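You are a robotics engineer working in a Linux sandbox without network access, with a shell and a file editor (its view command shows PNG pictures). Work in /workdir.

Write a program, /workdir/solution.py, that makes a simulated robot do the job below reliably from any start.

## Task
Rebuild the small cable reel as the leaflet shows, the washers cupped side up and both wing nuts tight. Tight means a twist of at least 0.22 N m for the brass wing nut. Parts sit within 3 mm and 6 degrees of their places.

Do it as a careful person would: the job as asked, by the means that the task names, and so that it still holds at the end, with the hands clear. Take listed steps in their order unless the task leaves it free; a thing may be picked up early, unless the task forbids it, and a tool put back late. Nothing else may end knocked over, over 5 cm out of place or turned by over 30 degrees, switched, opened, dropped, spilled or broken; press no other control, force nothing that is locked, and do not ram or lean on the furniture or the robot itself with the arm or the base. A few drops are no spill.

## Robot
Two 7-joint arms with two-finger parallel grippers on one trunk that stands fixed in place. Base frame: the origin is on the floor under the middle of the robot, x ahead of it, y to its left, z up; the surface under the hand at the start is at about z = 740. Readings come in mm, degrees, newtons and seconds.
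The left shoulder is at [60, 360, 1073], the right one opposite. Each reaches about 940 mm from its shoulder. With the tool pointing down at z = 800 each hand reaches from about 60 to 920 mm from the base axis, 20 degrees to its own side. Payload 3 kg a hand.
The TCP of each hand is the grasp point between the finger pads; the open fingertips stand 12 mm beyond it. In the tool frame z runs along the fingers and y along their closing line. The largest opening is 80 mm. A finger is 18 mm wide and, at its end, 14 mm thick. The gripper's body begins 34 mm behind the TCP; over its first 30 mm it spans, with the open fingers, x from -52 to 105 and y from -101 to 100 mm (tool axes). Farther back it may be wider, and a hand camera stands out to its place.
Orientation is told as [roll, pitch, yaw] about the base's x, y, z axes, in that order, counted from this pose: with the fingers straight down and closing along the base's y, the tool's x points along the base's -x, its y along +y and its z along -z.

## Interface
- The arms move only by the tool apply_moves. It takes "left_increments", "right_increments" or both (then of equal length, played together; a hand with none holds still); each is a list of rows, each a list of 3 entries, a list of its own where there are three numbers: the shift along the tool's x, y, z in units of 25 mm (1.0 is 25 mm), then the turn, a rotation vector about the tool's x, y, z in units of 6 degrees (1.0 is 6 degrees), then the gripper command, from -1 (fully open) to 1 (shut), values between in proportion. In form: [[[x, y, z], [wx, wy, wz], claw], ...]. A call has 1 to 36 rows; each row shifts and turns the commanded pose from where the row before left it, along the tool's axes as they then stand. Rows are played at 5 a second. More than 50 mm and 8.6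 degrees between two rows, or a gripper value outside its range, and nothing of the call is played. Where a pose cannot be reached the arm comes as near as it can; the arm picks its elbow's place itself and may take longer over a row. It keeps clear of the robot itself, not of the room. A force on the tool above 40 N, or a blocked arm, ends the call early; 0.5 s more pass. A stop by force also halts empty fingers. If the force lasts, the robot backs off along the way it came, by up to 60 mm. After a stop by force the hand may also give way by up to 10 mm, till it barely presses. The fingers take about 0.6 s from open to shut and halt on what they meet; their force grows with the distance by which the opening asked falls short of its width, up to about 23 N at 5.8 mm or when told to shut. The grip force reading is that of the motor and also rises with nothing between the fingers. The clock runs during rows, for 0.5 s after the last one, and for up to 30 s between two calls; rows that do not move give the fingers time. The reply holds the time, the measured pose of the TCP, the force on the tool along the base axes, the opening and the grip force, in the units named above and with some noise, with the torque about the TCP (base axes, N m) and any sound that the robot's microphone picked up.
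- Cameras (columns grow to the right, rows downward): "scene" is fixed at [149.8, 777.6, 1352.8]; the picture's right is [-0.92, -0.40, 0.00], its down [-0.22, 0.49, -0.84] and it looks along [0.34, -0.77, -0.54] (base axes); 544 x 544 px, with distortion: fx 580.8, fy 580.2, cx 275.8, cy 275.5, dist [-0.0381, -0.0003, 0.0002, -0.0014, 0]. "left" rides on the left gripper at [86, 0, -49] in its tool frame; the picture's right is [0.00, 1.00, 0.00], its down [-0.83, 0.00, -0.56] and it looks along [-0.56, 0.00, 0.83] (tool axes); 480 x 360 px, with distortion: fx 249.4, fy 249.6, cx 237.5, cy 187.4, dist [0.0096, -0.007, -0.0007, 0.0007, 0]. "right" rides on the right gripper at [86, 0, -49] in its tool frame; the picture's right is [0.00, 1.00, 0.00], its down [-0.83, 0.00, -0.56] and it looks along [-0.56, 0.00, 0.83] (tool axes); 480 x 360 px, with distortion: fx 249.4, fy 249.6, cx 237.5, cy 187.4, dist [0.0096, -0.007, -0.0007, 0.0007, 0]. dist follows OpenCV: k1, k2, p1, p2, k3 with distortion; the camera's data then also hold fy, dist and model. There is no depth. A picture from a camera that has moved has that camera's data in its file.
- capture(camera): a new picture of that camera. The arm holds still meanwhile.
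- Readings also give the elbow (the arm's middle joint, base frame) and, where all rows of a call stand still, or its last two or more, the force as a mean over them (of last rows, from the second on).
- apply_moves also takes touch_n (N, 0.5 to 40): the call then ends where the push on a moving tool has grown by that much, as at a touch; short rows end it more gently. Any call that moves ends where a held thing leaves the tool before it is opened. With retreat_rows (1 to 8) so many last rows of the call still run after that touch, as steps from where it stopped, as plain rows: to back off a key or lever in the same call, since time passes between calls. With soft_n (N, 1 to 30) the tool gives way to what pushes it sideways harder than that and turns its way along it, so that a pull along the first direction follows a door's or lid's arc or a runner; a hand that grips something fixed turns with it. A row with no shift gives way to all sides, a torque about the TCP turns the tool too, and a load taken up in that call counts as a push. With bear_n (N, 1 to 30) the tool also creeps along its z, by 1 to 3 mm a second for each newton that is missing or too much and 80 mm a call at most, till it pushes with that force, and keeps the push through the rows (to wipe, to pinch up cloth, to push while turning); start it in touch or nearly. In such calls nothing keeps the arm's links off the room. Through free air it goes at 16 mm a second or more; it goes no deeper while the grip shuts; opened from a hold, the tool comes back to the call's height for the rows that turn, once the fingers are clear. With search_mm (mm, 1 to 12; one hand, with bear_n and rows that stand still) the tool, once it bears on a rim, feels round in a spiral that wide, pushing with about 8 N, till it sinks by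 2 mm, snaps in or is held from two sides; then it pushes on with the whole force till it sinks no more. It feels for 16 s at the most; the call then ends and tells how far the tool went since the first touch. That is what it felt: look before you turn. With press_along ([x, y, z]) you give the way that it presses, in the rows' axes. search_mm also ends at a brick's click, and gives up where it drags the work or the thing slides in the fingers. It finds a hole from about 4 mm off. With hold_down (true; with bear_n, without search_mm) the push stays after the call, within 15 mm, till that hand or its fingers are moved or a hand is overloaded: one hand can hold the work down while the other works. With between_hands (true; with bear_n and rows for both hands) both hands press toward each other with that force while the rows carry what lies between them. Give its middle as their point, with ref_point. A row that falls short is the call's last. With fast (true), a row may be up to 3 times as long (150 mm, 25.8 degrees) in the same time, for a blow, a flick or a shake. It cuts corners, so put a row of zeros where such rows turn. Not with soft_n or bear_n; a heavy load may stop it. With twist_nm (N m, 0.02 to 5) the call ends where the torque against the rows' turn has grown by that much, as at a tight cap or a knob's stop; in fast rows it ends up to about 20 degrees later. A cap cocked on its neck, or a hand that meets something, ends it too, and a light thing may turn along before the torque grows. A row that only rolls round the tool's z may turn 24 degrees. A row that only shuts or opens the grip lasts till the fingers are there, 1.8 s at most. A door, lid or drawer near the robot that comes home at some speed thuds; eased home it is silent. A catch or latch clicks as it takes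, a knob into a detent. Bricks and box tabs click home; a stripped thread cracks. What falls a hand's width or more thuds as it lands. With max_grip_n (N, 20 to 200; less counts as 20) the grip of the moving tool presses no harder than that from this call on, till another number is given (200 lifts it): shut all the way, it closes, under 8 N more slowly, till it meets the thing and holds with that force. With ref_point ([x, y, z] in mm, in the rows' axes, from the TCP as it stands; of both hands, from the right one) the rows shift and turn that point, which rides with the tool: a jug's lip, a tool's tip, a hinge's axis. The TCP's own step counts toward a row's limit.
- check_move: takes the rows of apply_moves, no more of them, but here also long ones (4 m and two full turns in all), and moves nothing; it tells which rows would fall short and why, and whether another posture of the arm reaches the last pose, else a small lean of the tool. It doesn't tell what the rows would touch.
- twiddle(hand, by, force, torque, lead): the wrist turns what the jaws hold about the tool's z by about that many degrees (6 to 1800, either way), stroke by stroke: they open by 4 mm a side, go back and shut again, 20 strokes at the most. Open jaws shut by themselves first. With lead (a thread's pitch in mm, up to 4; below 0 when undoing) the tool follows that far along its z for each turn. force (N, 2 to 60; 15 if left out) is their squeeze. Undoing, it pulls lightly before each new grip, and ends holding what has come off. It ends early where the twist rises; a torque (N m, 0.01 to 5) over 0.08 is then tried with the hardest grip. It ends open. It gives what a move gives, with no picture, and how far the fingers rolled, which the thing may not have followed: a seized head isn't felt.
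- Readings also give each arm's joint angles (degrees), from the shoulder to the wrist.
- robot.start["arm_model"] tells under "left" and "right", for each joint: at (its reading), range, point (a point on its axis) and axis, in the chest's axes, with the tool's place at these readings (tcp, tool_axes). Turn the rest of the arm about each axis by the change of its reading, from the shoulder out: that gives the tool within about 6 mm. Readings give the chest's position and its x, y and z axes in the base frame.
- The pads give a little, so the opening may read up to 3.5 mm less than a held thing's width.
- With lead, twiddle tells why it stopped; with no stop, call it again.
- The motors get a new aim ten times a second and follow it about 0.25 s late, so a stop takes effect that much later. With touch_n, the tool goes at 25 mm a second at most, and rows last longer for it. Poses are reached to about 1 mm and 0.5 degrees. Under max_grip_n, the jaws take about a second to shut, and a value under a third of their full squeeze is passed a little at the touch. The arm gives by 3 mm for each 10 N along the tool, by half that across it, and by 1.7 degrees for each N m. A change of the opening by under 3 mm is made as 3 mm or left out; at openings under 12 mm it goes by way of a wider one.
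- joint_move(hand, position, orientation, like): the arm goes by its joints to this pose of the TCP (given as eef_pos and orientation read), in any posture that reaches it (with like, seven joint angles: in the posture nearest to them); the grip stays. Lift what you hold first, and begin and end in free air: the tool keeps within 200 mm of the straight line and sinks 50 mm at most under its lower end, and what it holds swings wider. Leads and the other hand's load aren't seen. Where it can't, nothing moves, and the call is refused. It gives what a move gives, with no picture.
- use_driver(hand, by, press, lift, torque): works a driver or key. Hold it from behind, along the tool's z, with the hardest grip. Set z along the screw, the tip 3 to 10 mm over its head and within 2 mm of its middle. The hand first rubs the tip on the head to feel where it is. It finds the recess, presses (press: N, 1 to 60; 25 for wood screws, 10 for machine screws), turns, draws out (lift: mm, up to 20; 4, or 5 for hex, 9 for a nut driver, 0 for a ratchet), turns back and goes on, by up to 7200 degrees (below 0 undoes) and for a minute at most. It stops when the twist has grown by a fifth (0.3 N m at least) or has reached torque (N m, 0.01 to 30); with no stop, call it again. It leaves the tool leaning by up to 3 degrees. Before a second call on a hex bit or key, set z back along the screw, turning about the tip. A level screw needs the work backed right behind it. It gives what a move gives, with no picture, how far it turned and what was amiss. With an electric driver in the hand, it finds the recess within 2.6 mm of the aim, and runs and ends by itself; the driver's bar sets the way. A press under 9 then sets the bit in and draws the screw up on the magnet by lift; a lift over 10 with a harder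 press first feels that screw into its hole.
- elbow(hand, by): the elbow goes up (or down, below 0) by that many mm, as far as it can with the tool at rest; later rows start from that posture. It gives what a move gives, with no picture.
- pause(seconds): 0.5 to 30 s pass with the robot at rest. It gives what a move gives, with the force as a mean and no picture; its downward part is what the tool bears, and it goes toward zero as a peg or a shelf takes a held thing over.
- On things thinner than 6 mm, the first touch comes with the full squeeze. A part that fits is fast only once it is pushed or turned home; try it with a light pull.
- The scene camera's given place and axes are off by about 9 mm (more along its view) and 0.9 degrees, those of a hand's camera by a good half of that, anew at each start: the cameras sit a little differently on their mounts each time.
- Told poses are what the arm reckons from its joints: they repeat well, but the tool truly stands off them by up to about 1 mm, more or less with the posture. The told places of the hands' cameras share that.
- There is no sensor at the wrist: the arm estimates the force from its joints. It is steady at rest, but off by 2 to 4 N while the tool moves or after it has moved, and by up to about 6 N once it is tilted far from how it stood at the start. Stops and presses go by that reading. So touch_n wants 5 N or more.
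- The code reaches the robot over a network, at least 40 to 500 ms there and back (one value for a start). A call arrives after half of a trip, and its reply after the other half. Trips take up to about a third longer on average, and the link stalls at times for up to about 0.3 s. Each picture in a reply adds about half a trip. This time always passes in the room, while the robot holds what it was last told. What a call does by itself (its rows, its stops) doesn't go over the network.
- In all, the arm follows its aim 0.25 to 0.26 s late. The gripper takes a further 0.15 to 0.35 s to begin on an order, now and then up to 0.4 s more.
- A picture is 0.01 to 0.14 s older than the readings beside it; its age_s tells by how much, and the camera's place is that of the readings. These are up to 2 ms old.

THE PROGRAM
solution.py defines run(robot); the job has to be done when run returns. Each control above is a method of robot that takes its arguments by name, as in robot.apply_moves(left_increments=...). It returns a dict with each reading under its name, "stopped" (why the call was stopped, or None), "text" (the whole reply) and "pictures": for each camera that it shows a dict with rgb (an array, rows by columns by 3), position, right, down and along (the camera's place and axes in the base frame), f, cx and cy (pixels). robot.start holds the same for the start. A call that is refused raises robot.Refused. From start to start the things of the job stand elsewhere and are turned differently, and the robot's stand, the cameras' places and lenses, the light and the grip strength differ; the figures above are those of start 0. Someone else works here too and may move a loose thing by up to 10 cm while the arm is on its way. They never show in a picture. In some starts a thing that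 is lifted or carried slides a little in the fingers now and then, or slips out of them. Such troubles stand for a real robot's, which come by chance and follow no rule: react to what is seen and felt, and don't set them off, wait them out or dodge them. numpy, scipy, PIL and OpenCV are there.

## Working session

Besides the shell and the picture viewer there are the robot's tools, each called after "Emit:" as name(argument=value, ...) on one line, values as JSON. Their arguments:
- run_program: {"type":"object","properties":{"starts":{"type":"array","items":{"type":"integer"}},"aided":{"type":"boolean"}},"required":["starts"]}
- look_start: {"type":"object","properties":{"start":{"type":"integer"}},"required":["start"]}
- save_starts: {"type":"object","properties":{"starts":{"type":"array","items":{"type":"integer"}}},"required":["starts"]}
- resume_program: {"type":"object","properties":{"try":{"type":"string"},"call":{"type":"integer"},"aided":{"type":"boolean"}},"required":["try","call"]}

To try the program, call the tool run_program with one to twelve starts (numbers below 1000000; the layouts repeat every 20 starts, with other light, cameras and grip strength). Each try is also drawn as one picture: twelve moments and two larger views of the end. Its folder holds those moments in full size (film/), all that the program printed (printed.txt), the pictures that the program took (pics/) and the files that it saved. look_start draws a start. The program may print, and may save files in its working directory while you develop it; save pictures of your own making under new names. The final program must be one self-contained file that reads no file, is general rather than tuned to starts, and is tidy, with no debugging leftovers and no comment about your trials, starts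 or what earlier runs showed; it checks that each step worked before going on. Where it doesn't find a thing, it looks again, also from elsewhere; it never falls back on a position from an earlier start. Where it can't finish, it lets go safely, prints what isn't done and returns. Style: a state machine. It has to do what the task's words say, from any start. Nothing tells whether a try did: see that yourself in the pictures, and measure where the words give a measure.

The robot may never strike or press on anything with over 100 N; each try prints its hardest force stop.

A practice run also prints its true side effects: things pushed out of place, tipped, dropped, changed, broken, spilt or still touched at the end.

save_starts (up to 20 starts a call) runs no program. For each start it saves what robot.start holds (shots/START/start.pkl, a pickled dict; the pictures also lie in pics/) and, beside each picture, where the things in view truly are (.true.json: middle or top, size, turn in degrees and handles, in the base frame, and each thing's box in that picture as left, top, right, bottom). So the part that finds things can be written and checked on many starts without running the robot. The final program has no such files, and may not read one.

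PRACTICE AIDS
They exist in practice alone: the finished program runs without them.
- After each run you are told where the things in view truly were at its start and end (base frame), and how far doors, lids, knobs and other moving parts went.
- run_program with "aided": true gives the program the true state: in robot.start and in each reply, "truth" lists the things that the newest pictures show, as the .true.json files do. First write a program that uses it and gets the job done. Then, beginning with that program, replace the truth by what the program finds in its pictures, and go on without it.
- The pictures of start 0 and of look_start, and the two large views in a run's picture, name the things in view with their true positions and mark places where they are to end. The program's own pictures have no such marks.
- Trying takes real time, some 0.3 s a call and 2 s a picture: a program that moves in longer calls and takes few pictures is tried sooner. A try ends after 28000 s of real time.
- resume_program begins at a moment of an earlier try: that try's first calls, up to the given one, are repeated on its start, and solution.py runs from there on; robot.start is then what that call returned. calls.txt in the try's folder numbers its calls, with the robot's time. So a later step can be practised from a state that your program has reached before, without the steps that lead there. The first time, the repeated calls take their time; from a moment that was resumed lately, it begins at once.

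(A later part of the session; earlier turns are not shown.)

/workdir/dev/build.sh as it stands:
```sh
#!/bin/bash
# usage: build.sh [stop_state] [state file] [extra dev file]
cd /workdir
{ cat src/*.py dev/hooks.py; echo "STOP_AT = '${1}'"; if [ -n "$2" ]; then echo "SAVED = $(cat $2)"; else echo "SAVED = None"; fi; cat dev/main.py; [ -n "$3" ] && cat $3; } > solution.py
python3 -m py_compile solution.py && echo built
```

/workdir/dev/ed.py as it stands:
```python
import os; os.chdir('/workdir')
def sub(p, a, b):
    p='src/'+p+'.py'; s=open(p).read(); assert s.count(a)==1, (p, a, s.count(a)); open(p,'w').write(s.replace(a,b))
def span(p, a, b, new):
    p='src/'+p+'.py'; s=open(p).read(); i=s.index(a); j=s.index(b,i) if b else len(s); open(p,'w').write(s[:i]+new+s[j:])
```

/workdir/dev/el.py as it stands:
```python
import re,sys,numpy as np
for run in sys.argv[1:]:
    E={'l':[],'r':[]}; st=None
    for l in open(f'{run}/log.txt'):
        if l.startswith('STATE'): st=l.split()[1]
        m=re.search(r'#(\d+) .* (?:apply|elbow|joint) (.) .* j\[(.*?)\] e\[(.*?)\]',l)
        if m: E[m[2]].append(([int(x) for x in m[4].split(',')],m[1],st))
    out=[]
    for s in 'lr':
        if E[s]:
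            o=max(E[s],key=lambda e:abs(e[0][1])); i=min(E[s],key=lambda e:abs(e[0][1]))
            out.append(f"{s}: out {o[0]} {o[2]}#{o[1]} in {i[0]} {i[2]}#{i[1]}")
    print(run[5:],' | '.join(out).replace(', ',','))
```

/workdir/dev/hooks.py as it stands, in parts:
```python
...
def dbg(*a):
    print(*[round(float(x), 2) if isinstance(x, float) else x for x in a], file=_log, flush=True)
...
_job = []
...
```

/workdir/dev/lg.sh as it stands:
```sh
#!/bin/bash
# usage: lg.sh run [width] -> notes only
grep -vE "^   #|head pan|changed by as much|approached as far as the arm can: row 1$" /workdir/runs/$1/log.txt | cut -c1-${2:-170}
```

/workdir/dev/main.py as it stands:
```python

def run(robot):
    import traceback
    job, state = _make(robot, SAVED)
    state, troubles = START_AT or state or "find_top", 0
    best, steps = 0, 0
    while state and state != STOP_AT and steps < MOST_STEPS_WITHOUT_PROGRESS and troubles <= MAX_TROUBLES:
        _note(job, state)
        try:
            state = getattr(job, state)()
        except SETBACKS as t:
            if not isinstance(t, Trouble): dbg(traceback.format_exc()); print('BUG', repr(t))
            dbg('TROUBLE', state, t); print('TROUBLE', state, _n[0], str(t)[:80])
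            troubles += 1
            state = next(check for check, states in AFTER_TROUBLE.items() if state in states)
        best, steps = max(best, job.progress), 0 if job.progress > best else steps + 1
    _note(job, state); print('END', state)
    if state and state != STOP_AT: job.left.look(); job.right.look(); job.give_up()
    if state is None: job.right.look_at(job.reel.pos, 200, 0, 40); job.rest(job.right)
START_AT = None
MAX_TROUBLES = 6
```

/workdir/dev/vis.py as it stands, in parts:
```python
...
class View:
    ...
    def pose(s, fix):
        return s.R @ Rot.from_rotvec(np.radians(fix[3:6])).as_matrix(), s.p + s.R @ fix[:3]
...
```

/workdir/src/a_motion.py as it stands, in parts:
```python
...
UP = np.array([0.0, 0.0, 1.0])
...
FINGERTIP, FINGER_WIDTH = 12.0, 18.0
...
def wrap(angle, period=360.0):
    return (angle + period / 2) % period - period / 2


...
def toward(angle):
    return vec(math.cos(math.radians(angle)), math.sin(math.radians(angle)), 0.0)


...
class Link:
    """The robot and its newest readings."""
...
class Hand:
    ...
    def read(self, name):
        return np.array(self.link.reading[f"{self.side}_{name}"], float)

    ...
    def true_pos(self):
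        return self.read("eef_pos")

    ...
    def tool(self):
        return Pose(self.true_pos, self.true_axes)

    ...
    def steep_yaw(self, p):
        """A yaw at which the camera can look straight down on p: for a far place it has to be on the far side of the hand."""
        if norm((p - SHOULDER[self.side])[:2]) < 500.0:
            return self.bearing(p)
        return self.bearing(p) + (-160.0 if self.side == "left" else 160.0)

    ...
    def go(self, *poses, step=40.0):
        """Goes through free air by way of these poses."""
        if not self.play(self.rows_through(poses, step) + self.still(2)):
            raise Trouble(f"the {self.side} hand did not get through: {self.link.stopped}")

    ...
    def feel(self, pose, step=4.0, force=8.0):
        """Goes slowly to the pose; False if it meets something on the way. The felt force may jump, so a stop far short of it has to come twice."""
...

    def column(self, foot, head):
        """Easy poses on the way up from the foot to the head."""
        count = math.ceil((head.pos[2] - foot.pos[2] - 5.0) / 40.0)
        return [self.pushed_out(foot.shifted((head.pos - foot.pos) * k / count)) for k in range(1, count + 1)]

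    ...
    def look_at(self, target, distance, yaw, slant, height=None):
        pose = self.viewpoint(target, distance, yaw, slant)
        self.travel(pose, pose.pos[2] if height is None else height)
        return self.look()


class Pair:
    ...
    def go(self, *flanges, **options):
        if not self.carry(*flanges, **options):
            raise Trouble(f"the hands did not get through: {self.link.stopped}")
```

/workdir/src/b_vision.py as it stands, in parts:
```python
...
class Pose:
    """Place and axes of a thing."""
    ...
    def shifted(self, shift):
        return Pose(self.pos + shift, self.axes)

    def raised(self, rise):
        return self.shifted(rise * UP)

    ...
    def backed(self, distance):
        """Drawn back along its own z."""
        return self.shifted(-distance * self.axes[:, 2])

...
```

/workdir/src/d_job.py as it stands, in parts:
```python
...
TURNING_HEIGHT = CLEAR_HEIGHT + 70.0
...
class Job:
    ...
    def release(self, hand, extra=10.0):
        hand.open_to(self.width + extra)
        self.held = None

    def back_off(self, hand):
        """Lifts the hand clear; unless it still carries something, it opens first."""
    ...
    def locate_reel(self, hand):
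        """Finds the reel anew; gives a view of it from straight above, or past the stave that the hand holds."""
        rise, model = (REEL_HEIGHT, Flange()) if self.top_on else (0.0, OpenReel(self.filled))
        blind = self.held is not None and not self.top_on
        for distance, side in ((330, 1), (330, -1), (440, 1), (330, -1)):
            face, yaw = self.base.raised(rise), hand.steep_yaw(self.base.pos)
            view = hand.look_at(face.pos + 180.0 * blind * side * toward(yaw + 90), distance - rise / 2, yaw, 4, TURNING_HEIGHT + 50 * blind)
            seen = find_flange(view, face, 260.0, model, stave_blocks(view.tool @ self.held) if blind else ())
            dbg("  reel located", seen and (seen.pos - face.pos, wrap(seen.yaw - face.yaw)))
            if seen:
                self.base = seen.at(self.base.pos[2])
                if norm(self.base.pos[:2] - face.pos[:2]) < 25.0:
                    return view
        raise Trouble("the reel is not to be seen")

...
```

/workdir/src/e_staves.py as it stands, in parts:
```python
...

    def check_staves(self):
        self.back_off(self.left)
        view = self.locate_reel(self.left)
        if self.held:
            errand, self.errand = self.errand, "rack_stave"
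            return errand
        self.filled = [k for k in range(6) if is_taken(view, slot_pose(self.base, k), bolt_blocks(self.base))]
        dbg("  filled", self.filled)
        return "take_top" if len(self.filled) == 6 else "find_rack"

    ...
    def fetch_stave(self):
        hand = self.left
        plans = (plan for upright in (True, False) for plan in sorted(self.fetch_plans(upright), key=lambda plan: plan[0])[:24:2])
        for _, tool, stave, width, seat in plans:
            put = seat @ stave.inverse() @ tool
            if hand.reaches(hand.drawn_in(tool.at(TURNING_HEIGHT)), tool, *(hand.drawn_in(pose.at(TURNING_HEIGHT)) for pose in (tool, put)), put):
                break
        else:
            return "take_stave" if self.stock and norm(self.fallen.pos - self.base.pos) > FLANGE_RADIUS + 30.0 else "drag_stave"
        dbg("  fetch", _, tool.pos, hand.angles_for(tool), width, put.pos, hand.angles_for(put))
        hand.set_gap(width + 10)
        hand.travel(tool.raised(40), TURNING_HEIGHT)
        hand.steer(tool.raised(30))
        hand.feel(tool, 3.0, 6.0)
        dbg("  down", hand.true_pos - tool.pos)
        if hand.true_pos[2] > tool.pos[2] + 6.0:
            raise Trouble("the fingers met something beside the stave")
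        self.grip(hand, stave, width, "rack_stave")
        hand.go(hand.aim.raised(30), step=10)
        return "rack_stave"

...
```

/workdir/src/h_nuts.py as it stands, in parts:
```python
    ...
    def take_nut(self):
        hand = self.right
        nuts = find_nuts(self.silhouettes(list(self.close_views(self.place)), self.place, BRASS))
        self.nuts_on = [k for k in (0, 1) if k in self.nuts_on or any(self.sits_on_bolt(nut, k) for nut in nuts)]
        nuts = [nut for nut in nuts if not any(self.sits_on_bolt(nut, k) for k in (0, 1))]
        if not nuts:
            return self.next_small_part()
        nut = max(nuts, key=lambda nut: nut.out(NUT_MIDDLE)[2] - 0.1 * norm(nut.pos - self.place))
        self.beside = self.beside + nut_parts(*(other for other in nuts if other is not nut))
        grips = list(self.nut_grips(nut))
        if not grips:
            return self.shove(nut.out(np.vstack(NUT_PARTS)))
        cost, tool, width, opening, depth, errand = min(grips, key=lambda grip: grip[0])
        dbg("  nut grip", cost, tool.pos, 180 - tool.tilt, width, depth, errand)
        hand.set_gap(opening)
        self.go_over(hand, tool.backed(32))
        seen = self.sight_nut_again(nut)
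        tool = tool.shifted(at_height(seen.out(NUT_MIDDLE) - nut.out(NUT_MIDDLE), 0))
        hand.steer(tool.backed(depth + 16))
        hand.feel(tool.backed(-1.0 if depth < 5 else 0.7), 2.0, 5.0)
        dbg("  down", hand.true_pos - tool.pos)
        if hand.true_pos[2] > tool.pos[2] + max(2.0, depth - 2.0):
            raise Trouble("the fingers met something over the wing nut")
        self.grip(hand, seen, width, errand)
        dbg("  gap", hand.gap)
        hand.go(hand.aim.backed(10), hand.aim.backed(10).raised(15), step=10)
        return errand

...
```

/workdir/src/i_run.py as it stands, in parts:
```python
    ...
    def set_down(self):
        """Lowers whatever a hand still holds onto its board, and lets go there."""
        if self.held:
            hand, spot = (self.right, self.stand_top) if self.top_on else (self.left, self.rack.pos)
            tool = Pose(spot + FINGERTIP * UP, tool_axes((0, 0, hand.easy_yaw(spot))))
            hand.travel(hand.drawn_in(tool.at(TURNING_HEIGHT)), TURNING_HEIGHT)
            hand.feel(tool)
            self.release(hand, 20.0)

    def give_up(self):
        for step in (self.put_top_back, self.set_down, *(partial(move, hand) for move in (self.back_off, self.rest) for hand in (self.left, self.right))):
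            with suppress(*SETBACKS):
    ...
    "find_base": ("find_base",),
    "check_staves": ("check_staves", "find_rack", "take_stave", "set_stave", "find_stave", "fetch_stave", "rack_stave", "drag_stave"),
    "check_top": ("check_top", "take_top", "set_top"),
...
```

View /workdir/m.png

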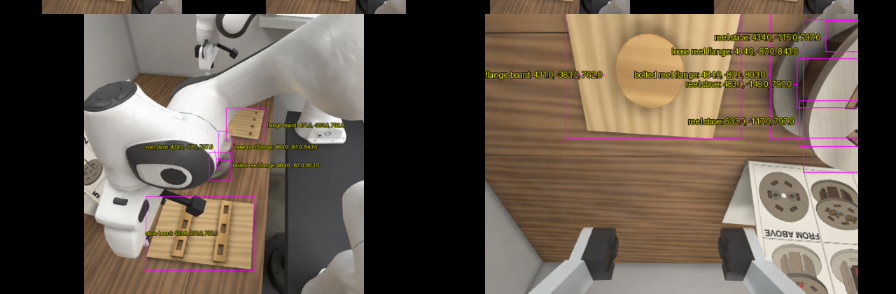

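```bash
cd /workdir; python3 - <<'E'
exec(open('/workdir/dev/ed.py').read())
sub('d_job','''        for distance, side in ((330, 1), (330, -1), (440, 1), (330, -1)):
            face, yaw = self.base.raised(rise), hand.steep_yaw(self.base.pos)
            view = hand.look_at(face.pos + 180.0 * blind * side * toward(yaw + 90), distance - rise / 2, yaw, 4, TURNING_HEIGHT + 50 * blind)
''','''        for distance, aside in ((330, 180), (330, 150), (440, 200), (330, 180)):
            face, yaw = self.base.raised(rise), hand.steep_yaw(self.base.pos)
            leftward = toward(wrap(yaw, 180) + 90)
            view = hand.look_at(face.pos + blind * aside * leftward, distance - rise / 2, yaw, 4, TURNING_HEIGHT + 50 * blind)
''')
sub('e_staves','''        self.back_off(self.left)
        view = self.locate_reel(self.left)
        if self.held:
            errand, self.errand = self.errand, "rack_stave"
            return errand
''','''        self.back_off(self.left)
        if self.held and self.left.gap < self.width - 5.0:
            self.held, self.width = self.held.shifted((0, 0, FINGERTIP)), self.left.gap + 1.0
        view = self.locate_reel(self.left)
        if self.held:
            errand, self.errand = self.errand, "rack_stave" if self.errand == "set_stave" else "set_down"
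            return errand
''')
sub('e_staves','''    def check_staves(self):
''','''    def check_staves(self):
        """Takes stock after a setback. A stave on which the fingers have shut further has slid down to its tenon."""
''')
sub('i_run','''            self.release(hand, 20.0)

''','''            self.release(hand, 20.0)
        return "check_staves"

''')
sub('i_run','"rack_stave", "drag_stave"),','"rack_stave", "drag_stave", "set_down"),')
sub('a_motion','''    def column(self, foot, head):''','''    def sink(self, pose, step, force):
        """Feels its way down to the pose; if it touches something, it lifts just clear, so that the fingers shut freely."""
        lag = self.pos - self.true_pos
        if not self.feel(pose, step, force) or self.true_pos[2] > pose.pos[2] + 0.6:
            self.go(Pose(self.true_pos + lag + 0.5 * UP, self.axes))

    def column(self, foot, head):''')
sub('h_nuts','hand.feel(tool.backed(-1.0 if depth < 5 else 0.7), 2.0, 5.0)','hand.sink(tool.backed(-1.0 if depth < 5 else 0.7), 2.0, 5.0)')
sub('h_nuts','tool.pos[2] + max(2.0, depth - 2.0)','tool.pos[2] + max(2.5, depth - 1.5)')
sub('e_staves','hand.feel(tool, 3.0, 6.0)\n        dbg("  down"','hand.sink(tool, 3.0, 6.0)\n        dbg("  down"')
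E
grep -n "def shifted" -A3 src/b_vision.py; grep "NEW" runs/048_*/log.txt | grep -v "stave \[\|nut\|washer" | cut -c1-120; python3 dev/el.py runs/048_* | tail -14; grep -l "leant on" runs/048_*/*.txt
```

```text
32:    def shifted(self, shift):
33-        return Pose(self.pos + shift, self.axes)
34-
35-    def raised(self, rise):
runs/048_start43/log.txt:   NEW 4 leaflet [947.  38. 873.] -90.0 0
runs/048_start44/log.txt:   NEW 14 leaflet [950.  90. 873.] -93.0 0
048_start40 l: out [54,365,1400] take_stave#86 in [232,159,1265] take_top#131 | r: out [49,-415,1395] find_nut#479 in [-8,-102,1262] take_washer#152
048_start42 l: out [217,388,1358] take_stave#105 in [316,216,1214] take_top#131 | r: out [79,-376,1399] finish#773 in [111,-118,1286] stand_nut#227
048_start43 l: out [41,382,1398] set_top#145 in [260,121,1170] take_top#131 | r: out [334,-410,1244] take_nut#452 in [205,-143,1270] run_down#655
048_start44 l: out [81,370,1399] find_rack#19 in [320,181,1155] take_top#129 | r: out [316,-388,1274] take_top#127 in [262,-154,1226] run_down#550
048_start46 l: out [79,354,1399] find_rack#18 in [287,145,1168] take_top#128 | r: out [94,-415,1393] run_down#429 in [141,-186,1337] run_down#371
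048_start48 l: out [78,388,1398] take_stave#84 in [312,207,1213] take_top#127 | r: out [115,-411,1391] find_nut#207 in [135,-150,1312] set_washer#203
048_start49 l: out [197,370,1369] take_stave#89 in [298,183,1210] take_top#130 | r: out [42,-413,1395] find_washer#145 in [10,-109,1276] take_washer#151
048_start52 l: out [14,378,1396] find_stave#106 in [277,172,1229] take_top#196 | r: out [236,-411,1344] stand_nut#547 in [211,-168,1290] take_nut#275
048_start53 l: out [154,362,1386] take_stave#84 in [248,150,1238] take_top#128 | r: out [76,-408,1396] finish#730 in [176,-128,1272] run_down#396
048_start54 l: out [41,402,1396] check_staves#108 in [198,208,1327] set_stave#79 | r: out [64,-358,1400] find_top#1 in [280,-333,1313] find_top#3
048_start55 l: out [19,388,1396] take_stave#102 in [293,165,1192] take_top#130 | r: out [66,-422,1394] find_nut#193 in [161,-213,1347] set_washer#189
048_start58 l: out [-17,385,1389] find_rack#21 in [216,108,1210] take_top#131 | r: out [229,-419,1346] take_nut#515 in [81,-117,1290] take_washer#152
```

```bash
cd /workdir; for r in runs/048_*; do grep "NEW" $r/log.txt | grep "nut\|washer" | awk -v r=$(basename $r) '{gsub(/[\[\]]/," "); n=split($0,a," "); z=a[n-2]+0; if (z<770) print r, $0}'; done | cut -c1-110; sed -n '/STATE take_nut after call 18/,/STATE take_nut after call 2[1-2]/p' runs/048_start43/log.txt | grep -v "^   #\|>>" | cut -c1-140 | head -30
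```

```text
048_start43    NEW 201 brass wing nut   638. -416.  748.  -178.0 90
048_start44    NEW 2 cupped washer   499. -189.  761.  -88.0 0
STATE take_nut after call 183
  nut found [(array([ 651.39, -377.36,  747.86]), 89, 161)] 0.052636925
  nut grip 103.71 [ 639.52 -365.5   761.21] 0.0 10.0 3.0 lay_nut
  nut seen [-0.52  0.12  0.43] 0.025529843
  down [0.22 0.29 0.09]
  gap 9.6
STATE lay_nut after call 193
   NEW 194 brass wing nut [ 653. -377.  774.] 163.0 84
  put 0.42 [ 664.12 -256.52  804.52] [  1.63   1.93 -79.97] 523.08 7.49
  check every row is in reach
TROUBLE lay_nut the right hand did not get through: stopped in row 5 (right hand): the held thing left the tool; the commanded pose is now t
STATE check_small_parts after call 196
   NEW 201 brass wing nut [ 638. -416.  748.] -178.0 90
  reel located (array([ 0.45, -0.59,  0.22]), 0.05037853554318872)
  washer placed [0.09 0.38 1.15] 0.53 0.83
  washer placed [-0.07  0.02  0.39] 1.37 0.94
  on [0, 1] []
  nuts []
STATE find_nut after call 201
  board [ 633.87 -261.57  749.  ] 0.21 0.92
  nuts [array([ 522.08, -287.7 ,  764.14]), array([ 636.56, -414.83,  747.94])]
STATE take_nut after call 203
  nut found [(array([ 521.81, -287.53,  761.12]), 2, 0)] 0.107872576
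  nut grip -35.27 [ 521.89 -287.69  769.11] 0.55 38.6 10.0 set_nut
  nut seen [ 0.15  0.77 -0.71] 0.034202486
  down [ 0.17 -0.07  1.39]
  gap 37.7
STATE set_nut after call 213
   NEW 214 brass wing nut [ 522. -288.  787.] 0.0 0
  held nut [-0.66  0.06 19.62] [ 0.02  0.01 -1.  ] [0.   1.   0.01] 0.040416814
```

```bash
cd /workdir; head -c 60 runs/045_start2/state232.txt; echo; head -c 60 runs/045_start8/state238.txt; echo; dev/build.sh take_top runs/048_start54/state074.txt
```

```text
{'state': 'check_small_parts', 'job': {'base': ('POSE', [450
{'state': 'run_down', 'job': {'base': ('POSE', [460.45477086
built
```

Emit:
resume_program(try="048_start54", call=74, aided=true)

```text
start 54: the program ran to its end; ended at 235 s after 51 calls; force stops 0; side effects: none; picture: runs/049_start54/film.png
truly, at the start (base frame, mm): bolted reel flange middle [620.0, -7.0, 803.0], turned -171.0 degrees; reel stave middle [560.0, 320.0, 801.0], turned 2.0 degrees; reel stave middle [563.0, 252.0, 801.0], turned 2.0 degrees; reel stave middle [566.0, 184.0, 801.0], turned 2.0 degrees; reel stave middle [680.0, 324.0, 801.0], turned 2.0 degrees; reel stave middle [683.0, 256.0, 801.0], turned 2.0 degrees; reel stave middle [686.0, 188.0, 801.0], turned 2.0 degrees; loose reel flange middle [670.0, -259.0, 790.0], turned -90.0 degrees; cupped washer middle [513.0, -178.0, 761.0], turned -90.0 degrees; cupped washer middle [513.0, -230.0, 761.0], turned -90.0 degrees; brass wing nut middle [560.0, -293.0, 757.0], turned -76.0 degrees; brass wing nut middle [513.0, -340.0, 762.0], turned 0.0 degrees; stave board middle [623.0, 254.0, 750.0], turned -88.0 degrees; flange board middle [625.0, -259.0, 762.0], turned -90.0 degrees; leaflet middle [944.0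, -114.0, 873.0], turned -79.0 degrees
truly, at the end (base frame, mm): bolted reel flange middle [619.0, -7.0, 803.0], turned -171.0 degrees; reel stave middle [599.0, -61.0, 797.0], turned -111.0 degrees; reel stave middle [582.0, 37.0, 797.0], turned -51.0 degrees; reel stave middle [677.0, 2.0, 797.0], turned -171.0 degrees; reel stave middle [656.0, -52.0, 797.0], turned -51.0 degrees; reel stave middle [562.0, -17.0, 797.0], turned 9.0 degrees; reel stave middle [640.0, 47.0, 797.0], turned -111.0 degrees; loose reel flange middle [670.0, -259.0, 790.0], turned -90.0 degrees; cupped washer middle [513.0, -178.0, 761.0], turned -90.0 degrees; cupped washer middle [513.0, -230.0, 761.0], turned -90.0 degrees; brass wing nut middle [560.0, -293.0, 757.0], turned -76.0 degrees; brass wing nut middle [513.0, -340.0, 762.0], turned 0.0 degrees; flange board middle [625.0, -259.0, 762.0], turned -90.0 degrees; stave board middle [623.0, 254.0, 750.0], turned -88.0 degrees; leaflet middle [944.0, -114.0, 873.0], turned -79.0 degrees
END take_top
```

```bash
cd /workdir; grep -v NEW runs/049_start54/log.txt | head -24 | cut -c1-160; dev/build.sh set_nut runs/045_start8/state238.txt
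```

```text
STATE check_staves after call 74
   #75 t140.8 apply l n3 p[679.0,257.1,856.5] o[0.1,-0.5,2.4] F[-3.4,-0.9,-3.1] T[0.06,-0.35,-0.02] g27.0/24.8 j[32,32,-24,110,19,41,0] e[276,265,1299] 
   #76 t143.7 apply l n11 p[678.6,257.1,980.4] o[0.1,-0.5,2.4] F[-1.2,0.2,-1.2] T[-0.13,-0.14,-0.04] g27.0/24.8 j[34,21,-27,107,11,54,5] e[230,290,1343] 
   #77 t150.4 apply l n29 p[635.4,174.4,999.8] o[0.3,30.2,166.8] F[-2.4,-0.2,-0.1] T[0.02,-0.25,0.01] g27.0/24.9 j[25,6,-8,134,-7,10,-169] e[170,321,1378] 
   #78 capture left
  reel located (array([1.14, 0.07, 1.24]), 0.023636662757439808)
STATE set_stave after call 78
   #79 t157.4 apply l n27 p[559.5,-17.9,986.5] o[0.3,-0.3,9.4] F[-0.9,1.3,-1.0] T[-0.07,-0.07,-0.07] g27.0/24.9 j[60,20,-25,107,10,55,40] e[179,223,1345] 
   #80 capture left
  base seen [-1.42 -0.3   0.32] -0.14 1.0
  held seen [-0.08 -0.45 -6.28] [ 0.   -0.16  0.  ] 0.69
   #81 t160.0 apply l n8 p[557.6,-17.9,881.4] o[0.3,-0.3,9.4] F[-1.3,1.1,1.5] T[-0.16,-0.15,-0.02] g27.0/24.6 j[59,29,-24,110,16,44,36] e[201,187,1311] 
   #82 capture left
  base seen [0.29 0.18 0.04] 0.01 1.0
  held seen [-0.15  0.   -0.32] [ 0.01 -0.04  0.  ] 0.64
   #83 t161.8 apply l n4 p[557.7,-18.0,875.4] o[0.3,-0.3,9.4] F[-0.8,0.7,-0.7] T[0.01,-0.14,0.11] g27.0/25.1 j[59,30,-23,110,16,43,36] e[202,185,1309] 
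   #84 t163.1 apply l n3 p[557.6,-17.7,873.2] o[-0.1,-0.6,9.4] F[-0.4,0.5,-1.0] T[-0.01,-0.05,0.12] g27.0/25.4 j[59,30,-23,111,16,42,36] e[203,185,1309] 
   #85 t166.8 apply l n15 p[558.9,-17.8,855.4] o[0.1,-1.0,9.4] F[-2.0,0.0,2.8] T[-0.01,-0.18,-0.09] g27.0/25.0 j[59,32,-22,110,17,40,36] e[208,178,1300] {'touch
      >> stopped in row 15 (left hand): the force on the tool changed by as much as was asked; the commanded pose now lies on the row's line, as far along as th
  off [ 0.98 -0.06  4.05]
  short 0.05
   #86 t168.0 apply l n1 p[558.6,-17.9,855.4] o[0.1,-1.0,9.4] F[-2.4,-0.2,1.6] T[0.0,-0.14,-0.1] g36.0/0.0 j[59,32,-22,110,17,40,36] e[208,178,1301] 
   #87 t169.8 apply l n5 p[558.0,-17.8,915.0] o[0.1,-1.0,9.4] F[-1.8,-1.8,-0.1] T[0.13,-0.08,0.04] g36.0/0.0 j[60,26,-24,110,13,46,38] e[192,200,1325] 
   #88 capture left
built
```

Emit:
resume_program(try="045_start8", call=238, aided=true)

```text
start 8: the program ran to its end; ended at 465 s after 32 calls; force stops 0; side effects: rl nut0 is still touched; picture: runs/050_start8/film.png
truly, at the start (base frame, mm): bolted reel flange middle [460.0, 69.0, 803.0], turned -46.0 degrees; reel stave middle [421.0, 420.0, 801.0], turned 2.0 degrees; reel stave middle [424.0, 353.0, 801.0], turned 2.0 degrees; reel stave middle [426.0, 285.0, 801.0], turned 2.0 degrees; reel stave middle [541.0, 425.0, 801.0], turned 2.0 degrees; reel stave middle [544.0, 357.0, 801.0], turned 2.0 degrees; reel stave middle [546.0, 289.0, 801.0], turned 2.0 degrees; loose reel flange middle [514.0, -201.0, 790.0], turned -90.0 degrees; cupped washer middle [356.0, -120.0, 761.0], turned -90.0 degrees; cupped washer middle [357.0, -172.0, 761.0], turned -90.0 degrees; brass wing nut middle [409.0, -249.0, 757.0], turned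 86.0 degrees; brass wing nut middle [368.0, -311.0, 757.0], turned 67.0 degrees; stave board middle [484.0, 355.0, 750.0], turned -88.0 degrees; leaflet middle [798.0, 111.0, 873.0], turned -85.0 degrees; flange board middle [469.0, -201.0, 762.0], turned -90.0 degrees
truly, at the end (base frame, mm): bolted reel flange middle [461.0, 69.0, 803.0], turned -46.0 degrees; reel stave middle [404.0, 54.0, 797.0], turned 15.0 degrees; reel stave middle [476.0, 125.0, 797.0], turned -106.0 degrees; reel stave middle [502.0, 28.0, 797.0], turned 135.0 degrees; reel stave middle [445.0, 13.0, 797.0], turned -106.0 degrees; reel stave middle [420.0, 111.0, 797.0], turned -45.0 degrees; reel stave middle [517.0, 84.0, 797.0], turned -165.0 degrees; loose reel flange middle [461.0, 69.0, 843.0], turned -45.0 degrees; cupped washer middle [437.0, 94.0, 851.0], turned -111.0 degrees; cupped washer middle [485.0, 45.0, 851.0], turned -105.0 degrees; brass wing nut middle [507.0, -190.0, 820.0], turned 41.0 degrees; brass wing nut middle [369.0, -309.0, 757.0], turned 66.0 degrees; flange board middle [469.0, -201.0, 762.0], turned -90.0 degrees; stave board middle [484.0, 355.0, 750.0], turned -88.0 degrees; leaflet middle [798.0, 111.0, 873.0], turned -85.0 degrees
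END set_nut
```

```bash
cd /workdir; dev/lg.sh 050_start8 130 | grep -v "NEW\|check" | head -24;  dev/build.sh set_nut runs/045_start2/state232.txt; cat dev/drop.py
```

```text
STATE run_down after call 238
  reel seen [-0.06  0.07 -0.31] -0.02 0.95
  nut on bolt [ 1.37 -2.53 -8.27] 3.5 167.36 32.43 0.44503862
STATE take_nut after call 242
  nut found [(array([486.96,  38.67, 869.11]), 37, 14)] 0.12973572
  nut grip -35.67 [489.5   35.84 875.85] 14.85 38.6 10.0 stand_nut
  nut seen [-0.59  3.53 -0.  ] 0.34388226
  down [0.5  0.26 0.85]
  gap 37.7
STATE stand_nut after call 252
  held nut [-16.17  -0.16  16.6 ] [ 0.71 -0.01 -0.7 ] [-0.05 -1.   -0.03] 0.40079302
  put 0.0 [ 506.43 -189.7   802.56] [  0.    33.97 129.39] 379.76 3.58
  down [-0.43  0.2  -0.46]
STATE take_nut after call 260
  nut found [(array([ 506.66, -189.54,  793.93]), 1, -139)] 0.031821996
  nut grip -34.7 [ 506.75 -189.49  801.93] 0.71 38.6 10.0 set_nut
  nut seen [-0.1   0.3  -0.69] 0.032224126
  down [ 0.13 -0.03 -0.13]
  gap 37.7
STATE set_nut after call 270
built
def run(robot):
    job, state = _make(robot, SAVED)
    state = "find_top"
    rng = np.random.default_rng(int(abs(robot.start['right_eef_pos'][0] * 10 + robot.start['left_eef_pos'][1] * 7)))
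    first = rng.integers(0, 5)
    drops = 0
    while drops < 2:
        _note(job, state)
        if state == 'set_stave' and len(job.filled) >= first:
            hand = job.left
            goal = job.next_slot.raised(STAVE_LIFT) @ job.held.inverse()
            up = hand.rows_through([hand.aim.at(goal.pos[2])]); rows = hand.rows_through([goal])
            k = int(rng.uniform(0.0, 0.9) * len(rows))
            for r in rows[k:]: r[2] = -0.6
            hand.claw = -0.6; hand.play(up + rows + hand.still(3)); job.held = None
            hand.open_to(80); drops += 1
            _note(job, 'dropped')
            mid = at_height((job.rack.pos + job.base.pos) / 2, BOARD_FACE)
            for yaw, slant in ((hand.steep_yaw(mid), 4), (hand.bearing(mid) - 80, 25), (hand.bearing(mid), 25)):
                hand.look_at(mid, 420, yaw, slant, CLEAR_HEIGHT + 70)
            state = 'take_stave'
            continue
        try: state = getattr(job, state)()
        except Trouble as t:
            print('TROUBLE', state, t); return
```

Emit:
resume_program(try="045_start2", call=232, aided=true)

```text
start 2: the program ran to its end; ended at 596 s after 56 calls; force stops 0; side effects: rl nut1 is still touched; picture: runs/051_start2/film.png
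truly, at the start (base frame, mm): bolted reel flange middle [451.0, 83.0, 803.0], turned -68.0 degrees; reel stave middle [422.0, 444.0, 801.0], turned 7.0 degrees; reel stave middle [430.0, 376.0, 801.0], turned 7.0 degrees; reel stave middle [438.0, 309.0, 801.0], turned 7.0 degrees; reel stave middle [541.0, 459.0, 801.0], turned 7.0 degrees; reel stave middle [549.0, 391.0, 801.0], turned 7.0 degrees; reel stave middle [557.0, 324.0, 801.0], turned 7.0 degrees; loose reel flange middle [543.0, -191.0, 790.0], turned -88.0 degrees; cupped washer middle [382.0, -115.0, 761.0], turned -88.0 degrees; cupped washer middle [385.0, -167.0, 761.0], turned -88.0 degrees; brass wing nut middle [387.0, -223.0, 762.0], turned 2.0 degrees; brass wing nut middle [442.0, -306.0, 757.0], turned -26.0 degrees; stave board middle [490.0, 384.0, 750.0], turned -83.0 degrees; flange board middle [498.0, -193.0, 762.0], turned -88.0 degrees; leaflet middle [770.0, 56.0, 873.0], turned -88.0 degrees
truly, at the end (base frame, mm): bolted reel flange middle [451.0, 84.0, 803.0], turned -68.0 degrees; reel stave middle [394.0, 92.0, 797.0], turned -8.0 degrees; reel stave middle [487.0, 130.0, 797.0], turned -128.0 degrees; reel stave middle [472.0, 30.0, 797.0], turned -68.0 degrees; reel stave middle [415.0, 38.0, 797.0], turned 52.0 degrees; reel stave middle [429.0, 138.0, 797.0], turned -68.0 degrees; reel stave middle [509.0, 75.0, 797.0], turned 172.0 degrees; loose reel flange middle [451.0, 84.0, 843.0], turned -68.0 degrees; cupped washer middle [438.0, 115.0, 851.0], turned -101.0 degrees; cupped washer middle [464.0, 52.0, 852.0], turned -98.0 degrees; brass wing nut middle [387.0, -223.0, 762.0], turned 2.0 degrees; brass wing nut middle [531.0, -175.0, 820.0], turned 38.0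 degrees; flange board middle [498.0, -193.0, 762.0], turned -88.0 degrees; stave board middle [490.0, 384.0, 750.0], turned -83.0 degrees; leaflet middle [770.0, 56.0, 873.0], turned -88.0 degrees
END set_nut
```

```bash
cd /workdir; for r in runs/0[2-4]*; do [ -f $r/log.txt ] && awk -v r=$(basename $r) '/^STATE/{s=$2} /^   #/{l=$0} />> .*held thing left/{split(l,a," "); print r, s, a[1], a[5], a[6], $5}' $r/log.txt; done
```

```text
025_start0 take_nut #205 n4 p[473.3,-265.6,816.0] 4
025_start4 set_stave #58 n21 p[595.3,310.1,973.7] 8
027_start10 set_stave #77 n15 p[765.1,246.3,976.5] 7
028_start12 take_stave #42 n4 p[565.3,244.1,856.5] 4
028_start8 take_stave #59 n4 p[420.3,353.1,857.3] 4
041_start3 set_stave #77 n14 p[604.0,110.2,976.2] 10
041_start3 set_stave #167 n16 p[671.2,141.4,975.1] 10
041_start8 set_stave #26 n33 p[431.9,256.1,977.6] 7
042_start10 set_stave #61 n23 p[701.3,252.8,991.4] 9
042_start10 fetch_stave #86 n5 p[688.9,273.0,877.6] 4
042_start16 set_stave #28 n34 p[375.9,125.9,975.3] 7
042_start8 set_stave #106 n19 p[521.9,326.7,975.0] 7
044_start16 take_nut #244 n5 p[507.1,-332.6,828.7] 5
044_start16 set_nut #540 n14 p[437.0,-189.4,920.1] 8
044_start16 lay_nut #562 n9 p[480.3,-341.8,848.8] 9
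044_start9 set_stave #60 n12 p[412.7,103.4,977.7] 10
045_start2 set_nut #232 n11 p[524.6,-154.0,913.8] 4
048_start43 lay_nut #196 n27 p[642.6,-351.5,855.9] 5
048_start52 set_stave #90 n19 p[430.9,276.1,976.5] 7
048_start52 fetch_stave #115 n5 p[359.5,277.3,792.3] 4
048_start54 take_stave #74 n4 p[679.0,256.9,856.8] 4
```

```bash
cd /workdir; cat > dev/slip.py <<'E'
_inner = Link.call
_inj = dict(rng=None, left=2, state=None, fresh=False)
INJECT = INJECT_STATES
_note0 = _note
def _note(job, state):
    _inj['state'], _inj['fresh'] = state, True
    _note0(job, state)
def _slipping(self, name, **a):
    if _inj['rng'] is None:
        _inj['rng'] = np.random.default_rng(int(abs(np.asarray(self.reading['pictures']['left']['rgb'], float).sum())) if 'rgb' in self.reading['pictures']['left'] else 1)
    job, rng = _job[0] if _job else None, _inj['rng']
    key = next((k for k in a if k.endswith('increments')), None)
    if name == 'apply_moves' and job and job.held and _inj['state'] in INJECT and _inj['fresh'] and len(a[key]) > 8 and _inj['left']:
        _inj['fresh'] = False
        if rng.random() < INJECT[_inj['state']]:
            _inj['left'] -= 1
            rows = a[key]; k = int(rng.integers(3, min(11, len(rows) - 3)))
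            claw = 1 - (job.width + 8) / 40
            _inner(self, name, **{key: rows[:k] + [[r[0], r[1], claw] for r in rows[k:k + 4]]})
            r = dict(_inner(self, name, **{key: [[[0, 0, 0], [0, 0, 0], 1.0]]}))
            r['stopped'] = self.stopped = 'injected slip'
            return r
    return _inner(self, name, **a)
Link.call = _slipping
MAX_TROUBLES = 9
E
(echo "INJECT_STATES = {'set_stave': 0.45}"; cat dev/slip.py) > /tmp/inj.py; dev/build.sh take_top "" /tmp/inj.py
```

```text
built
```

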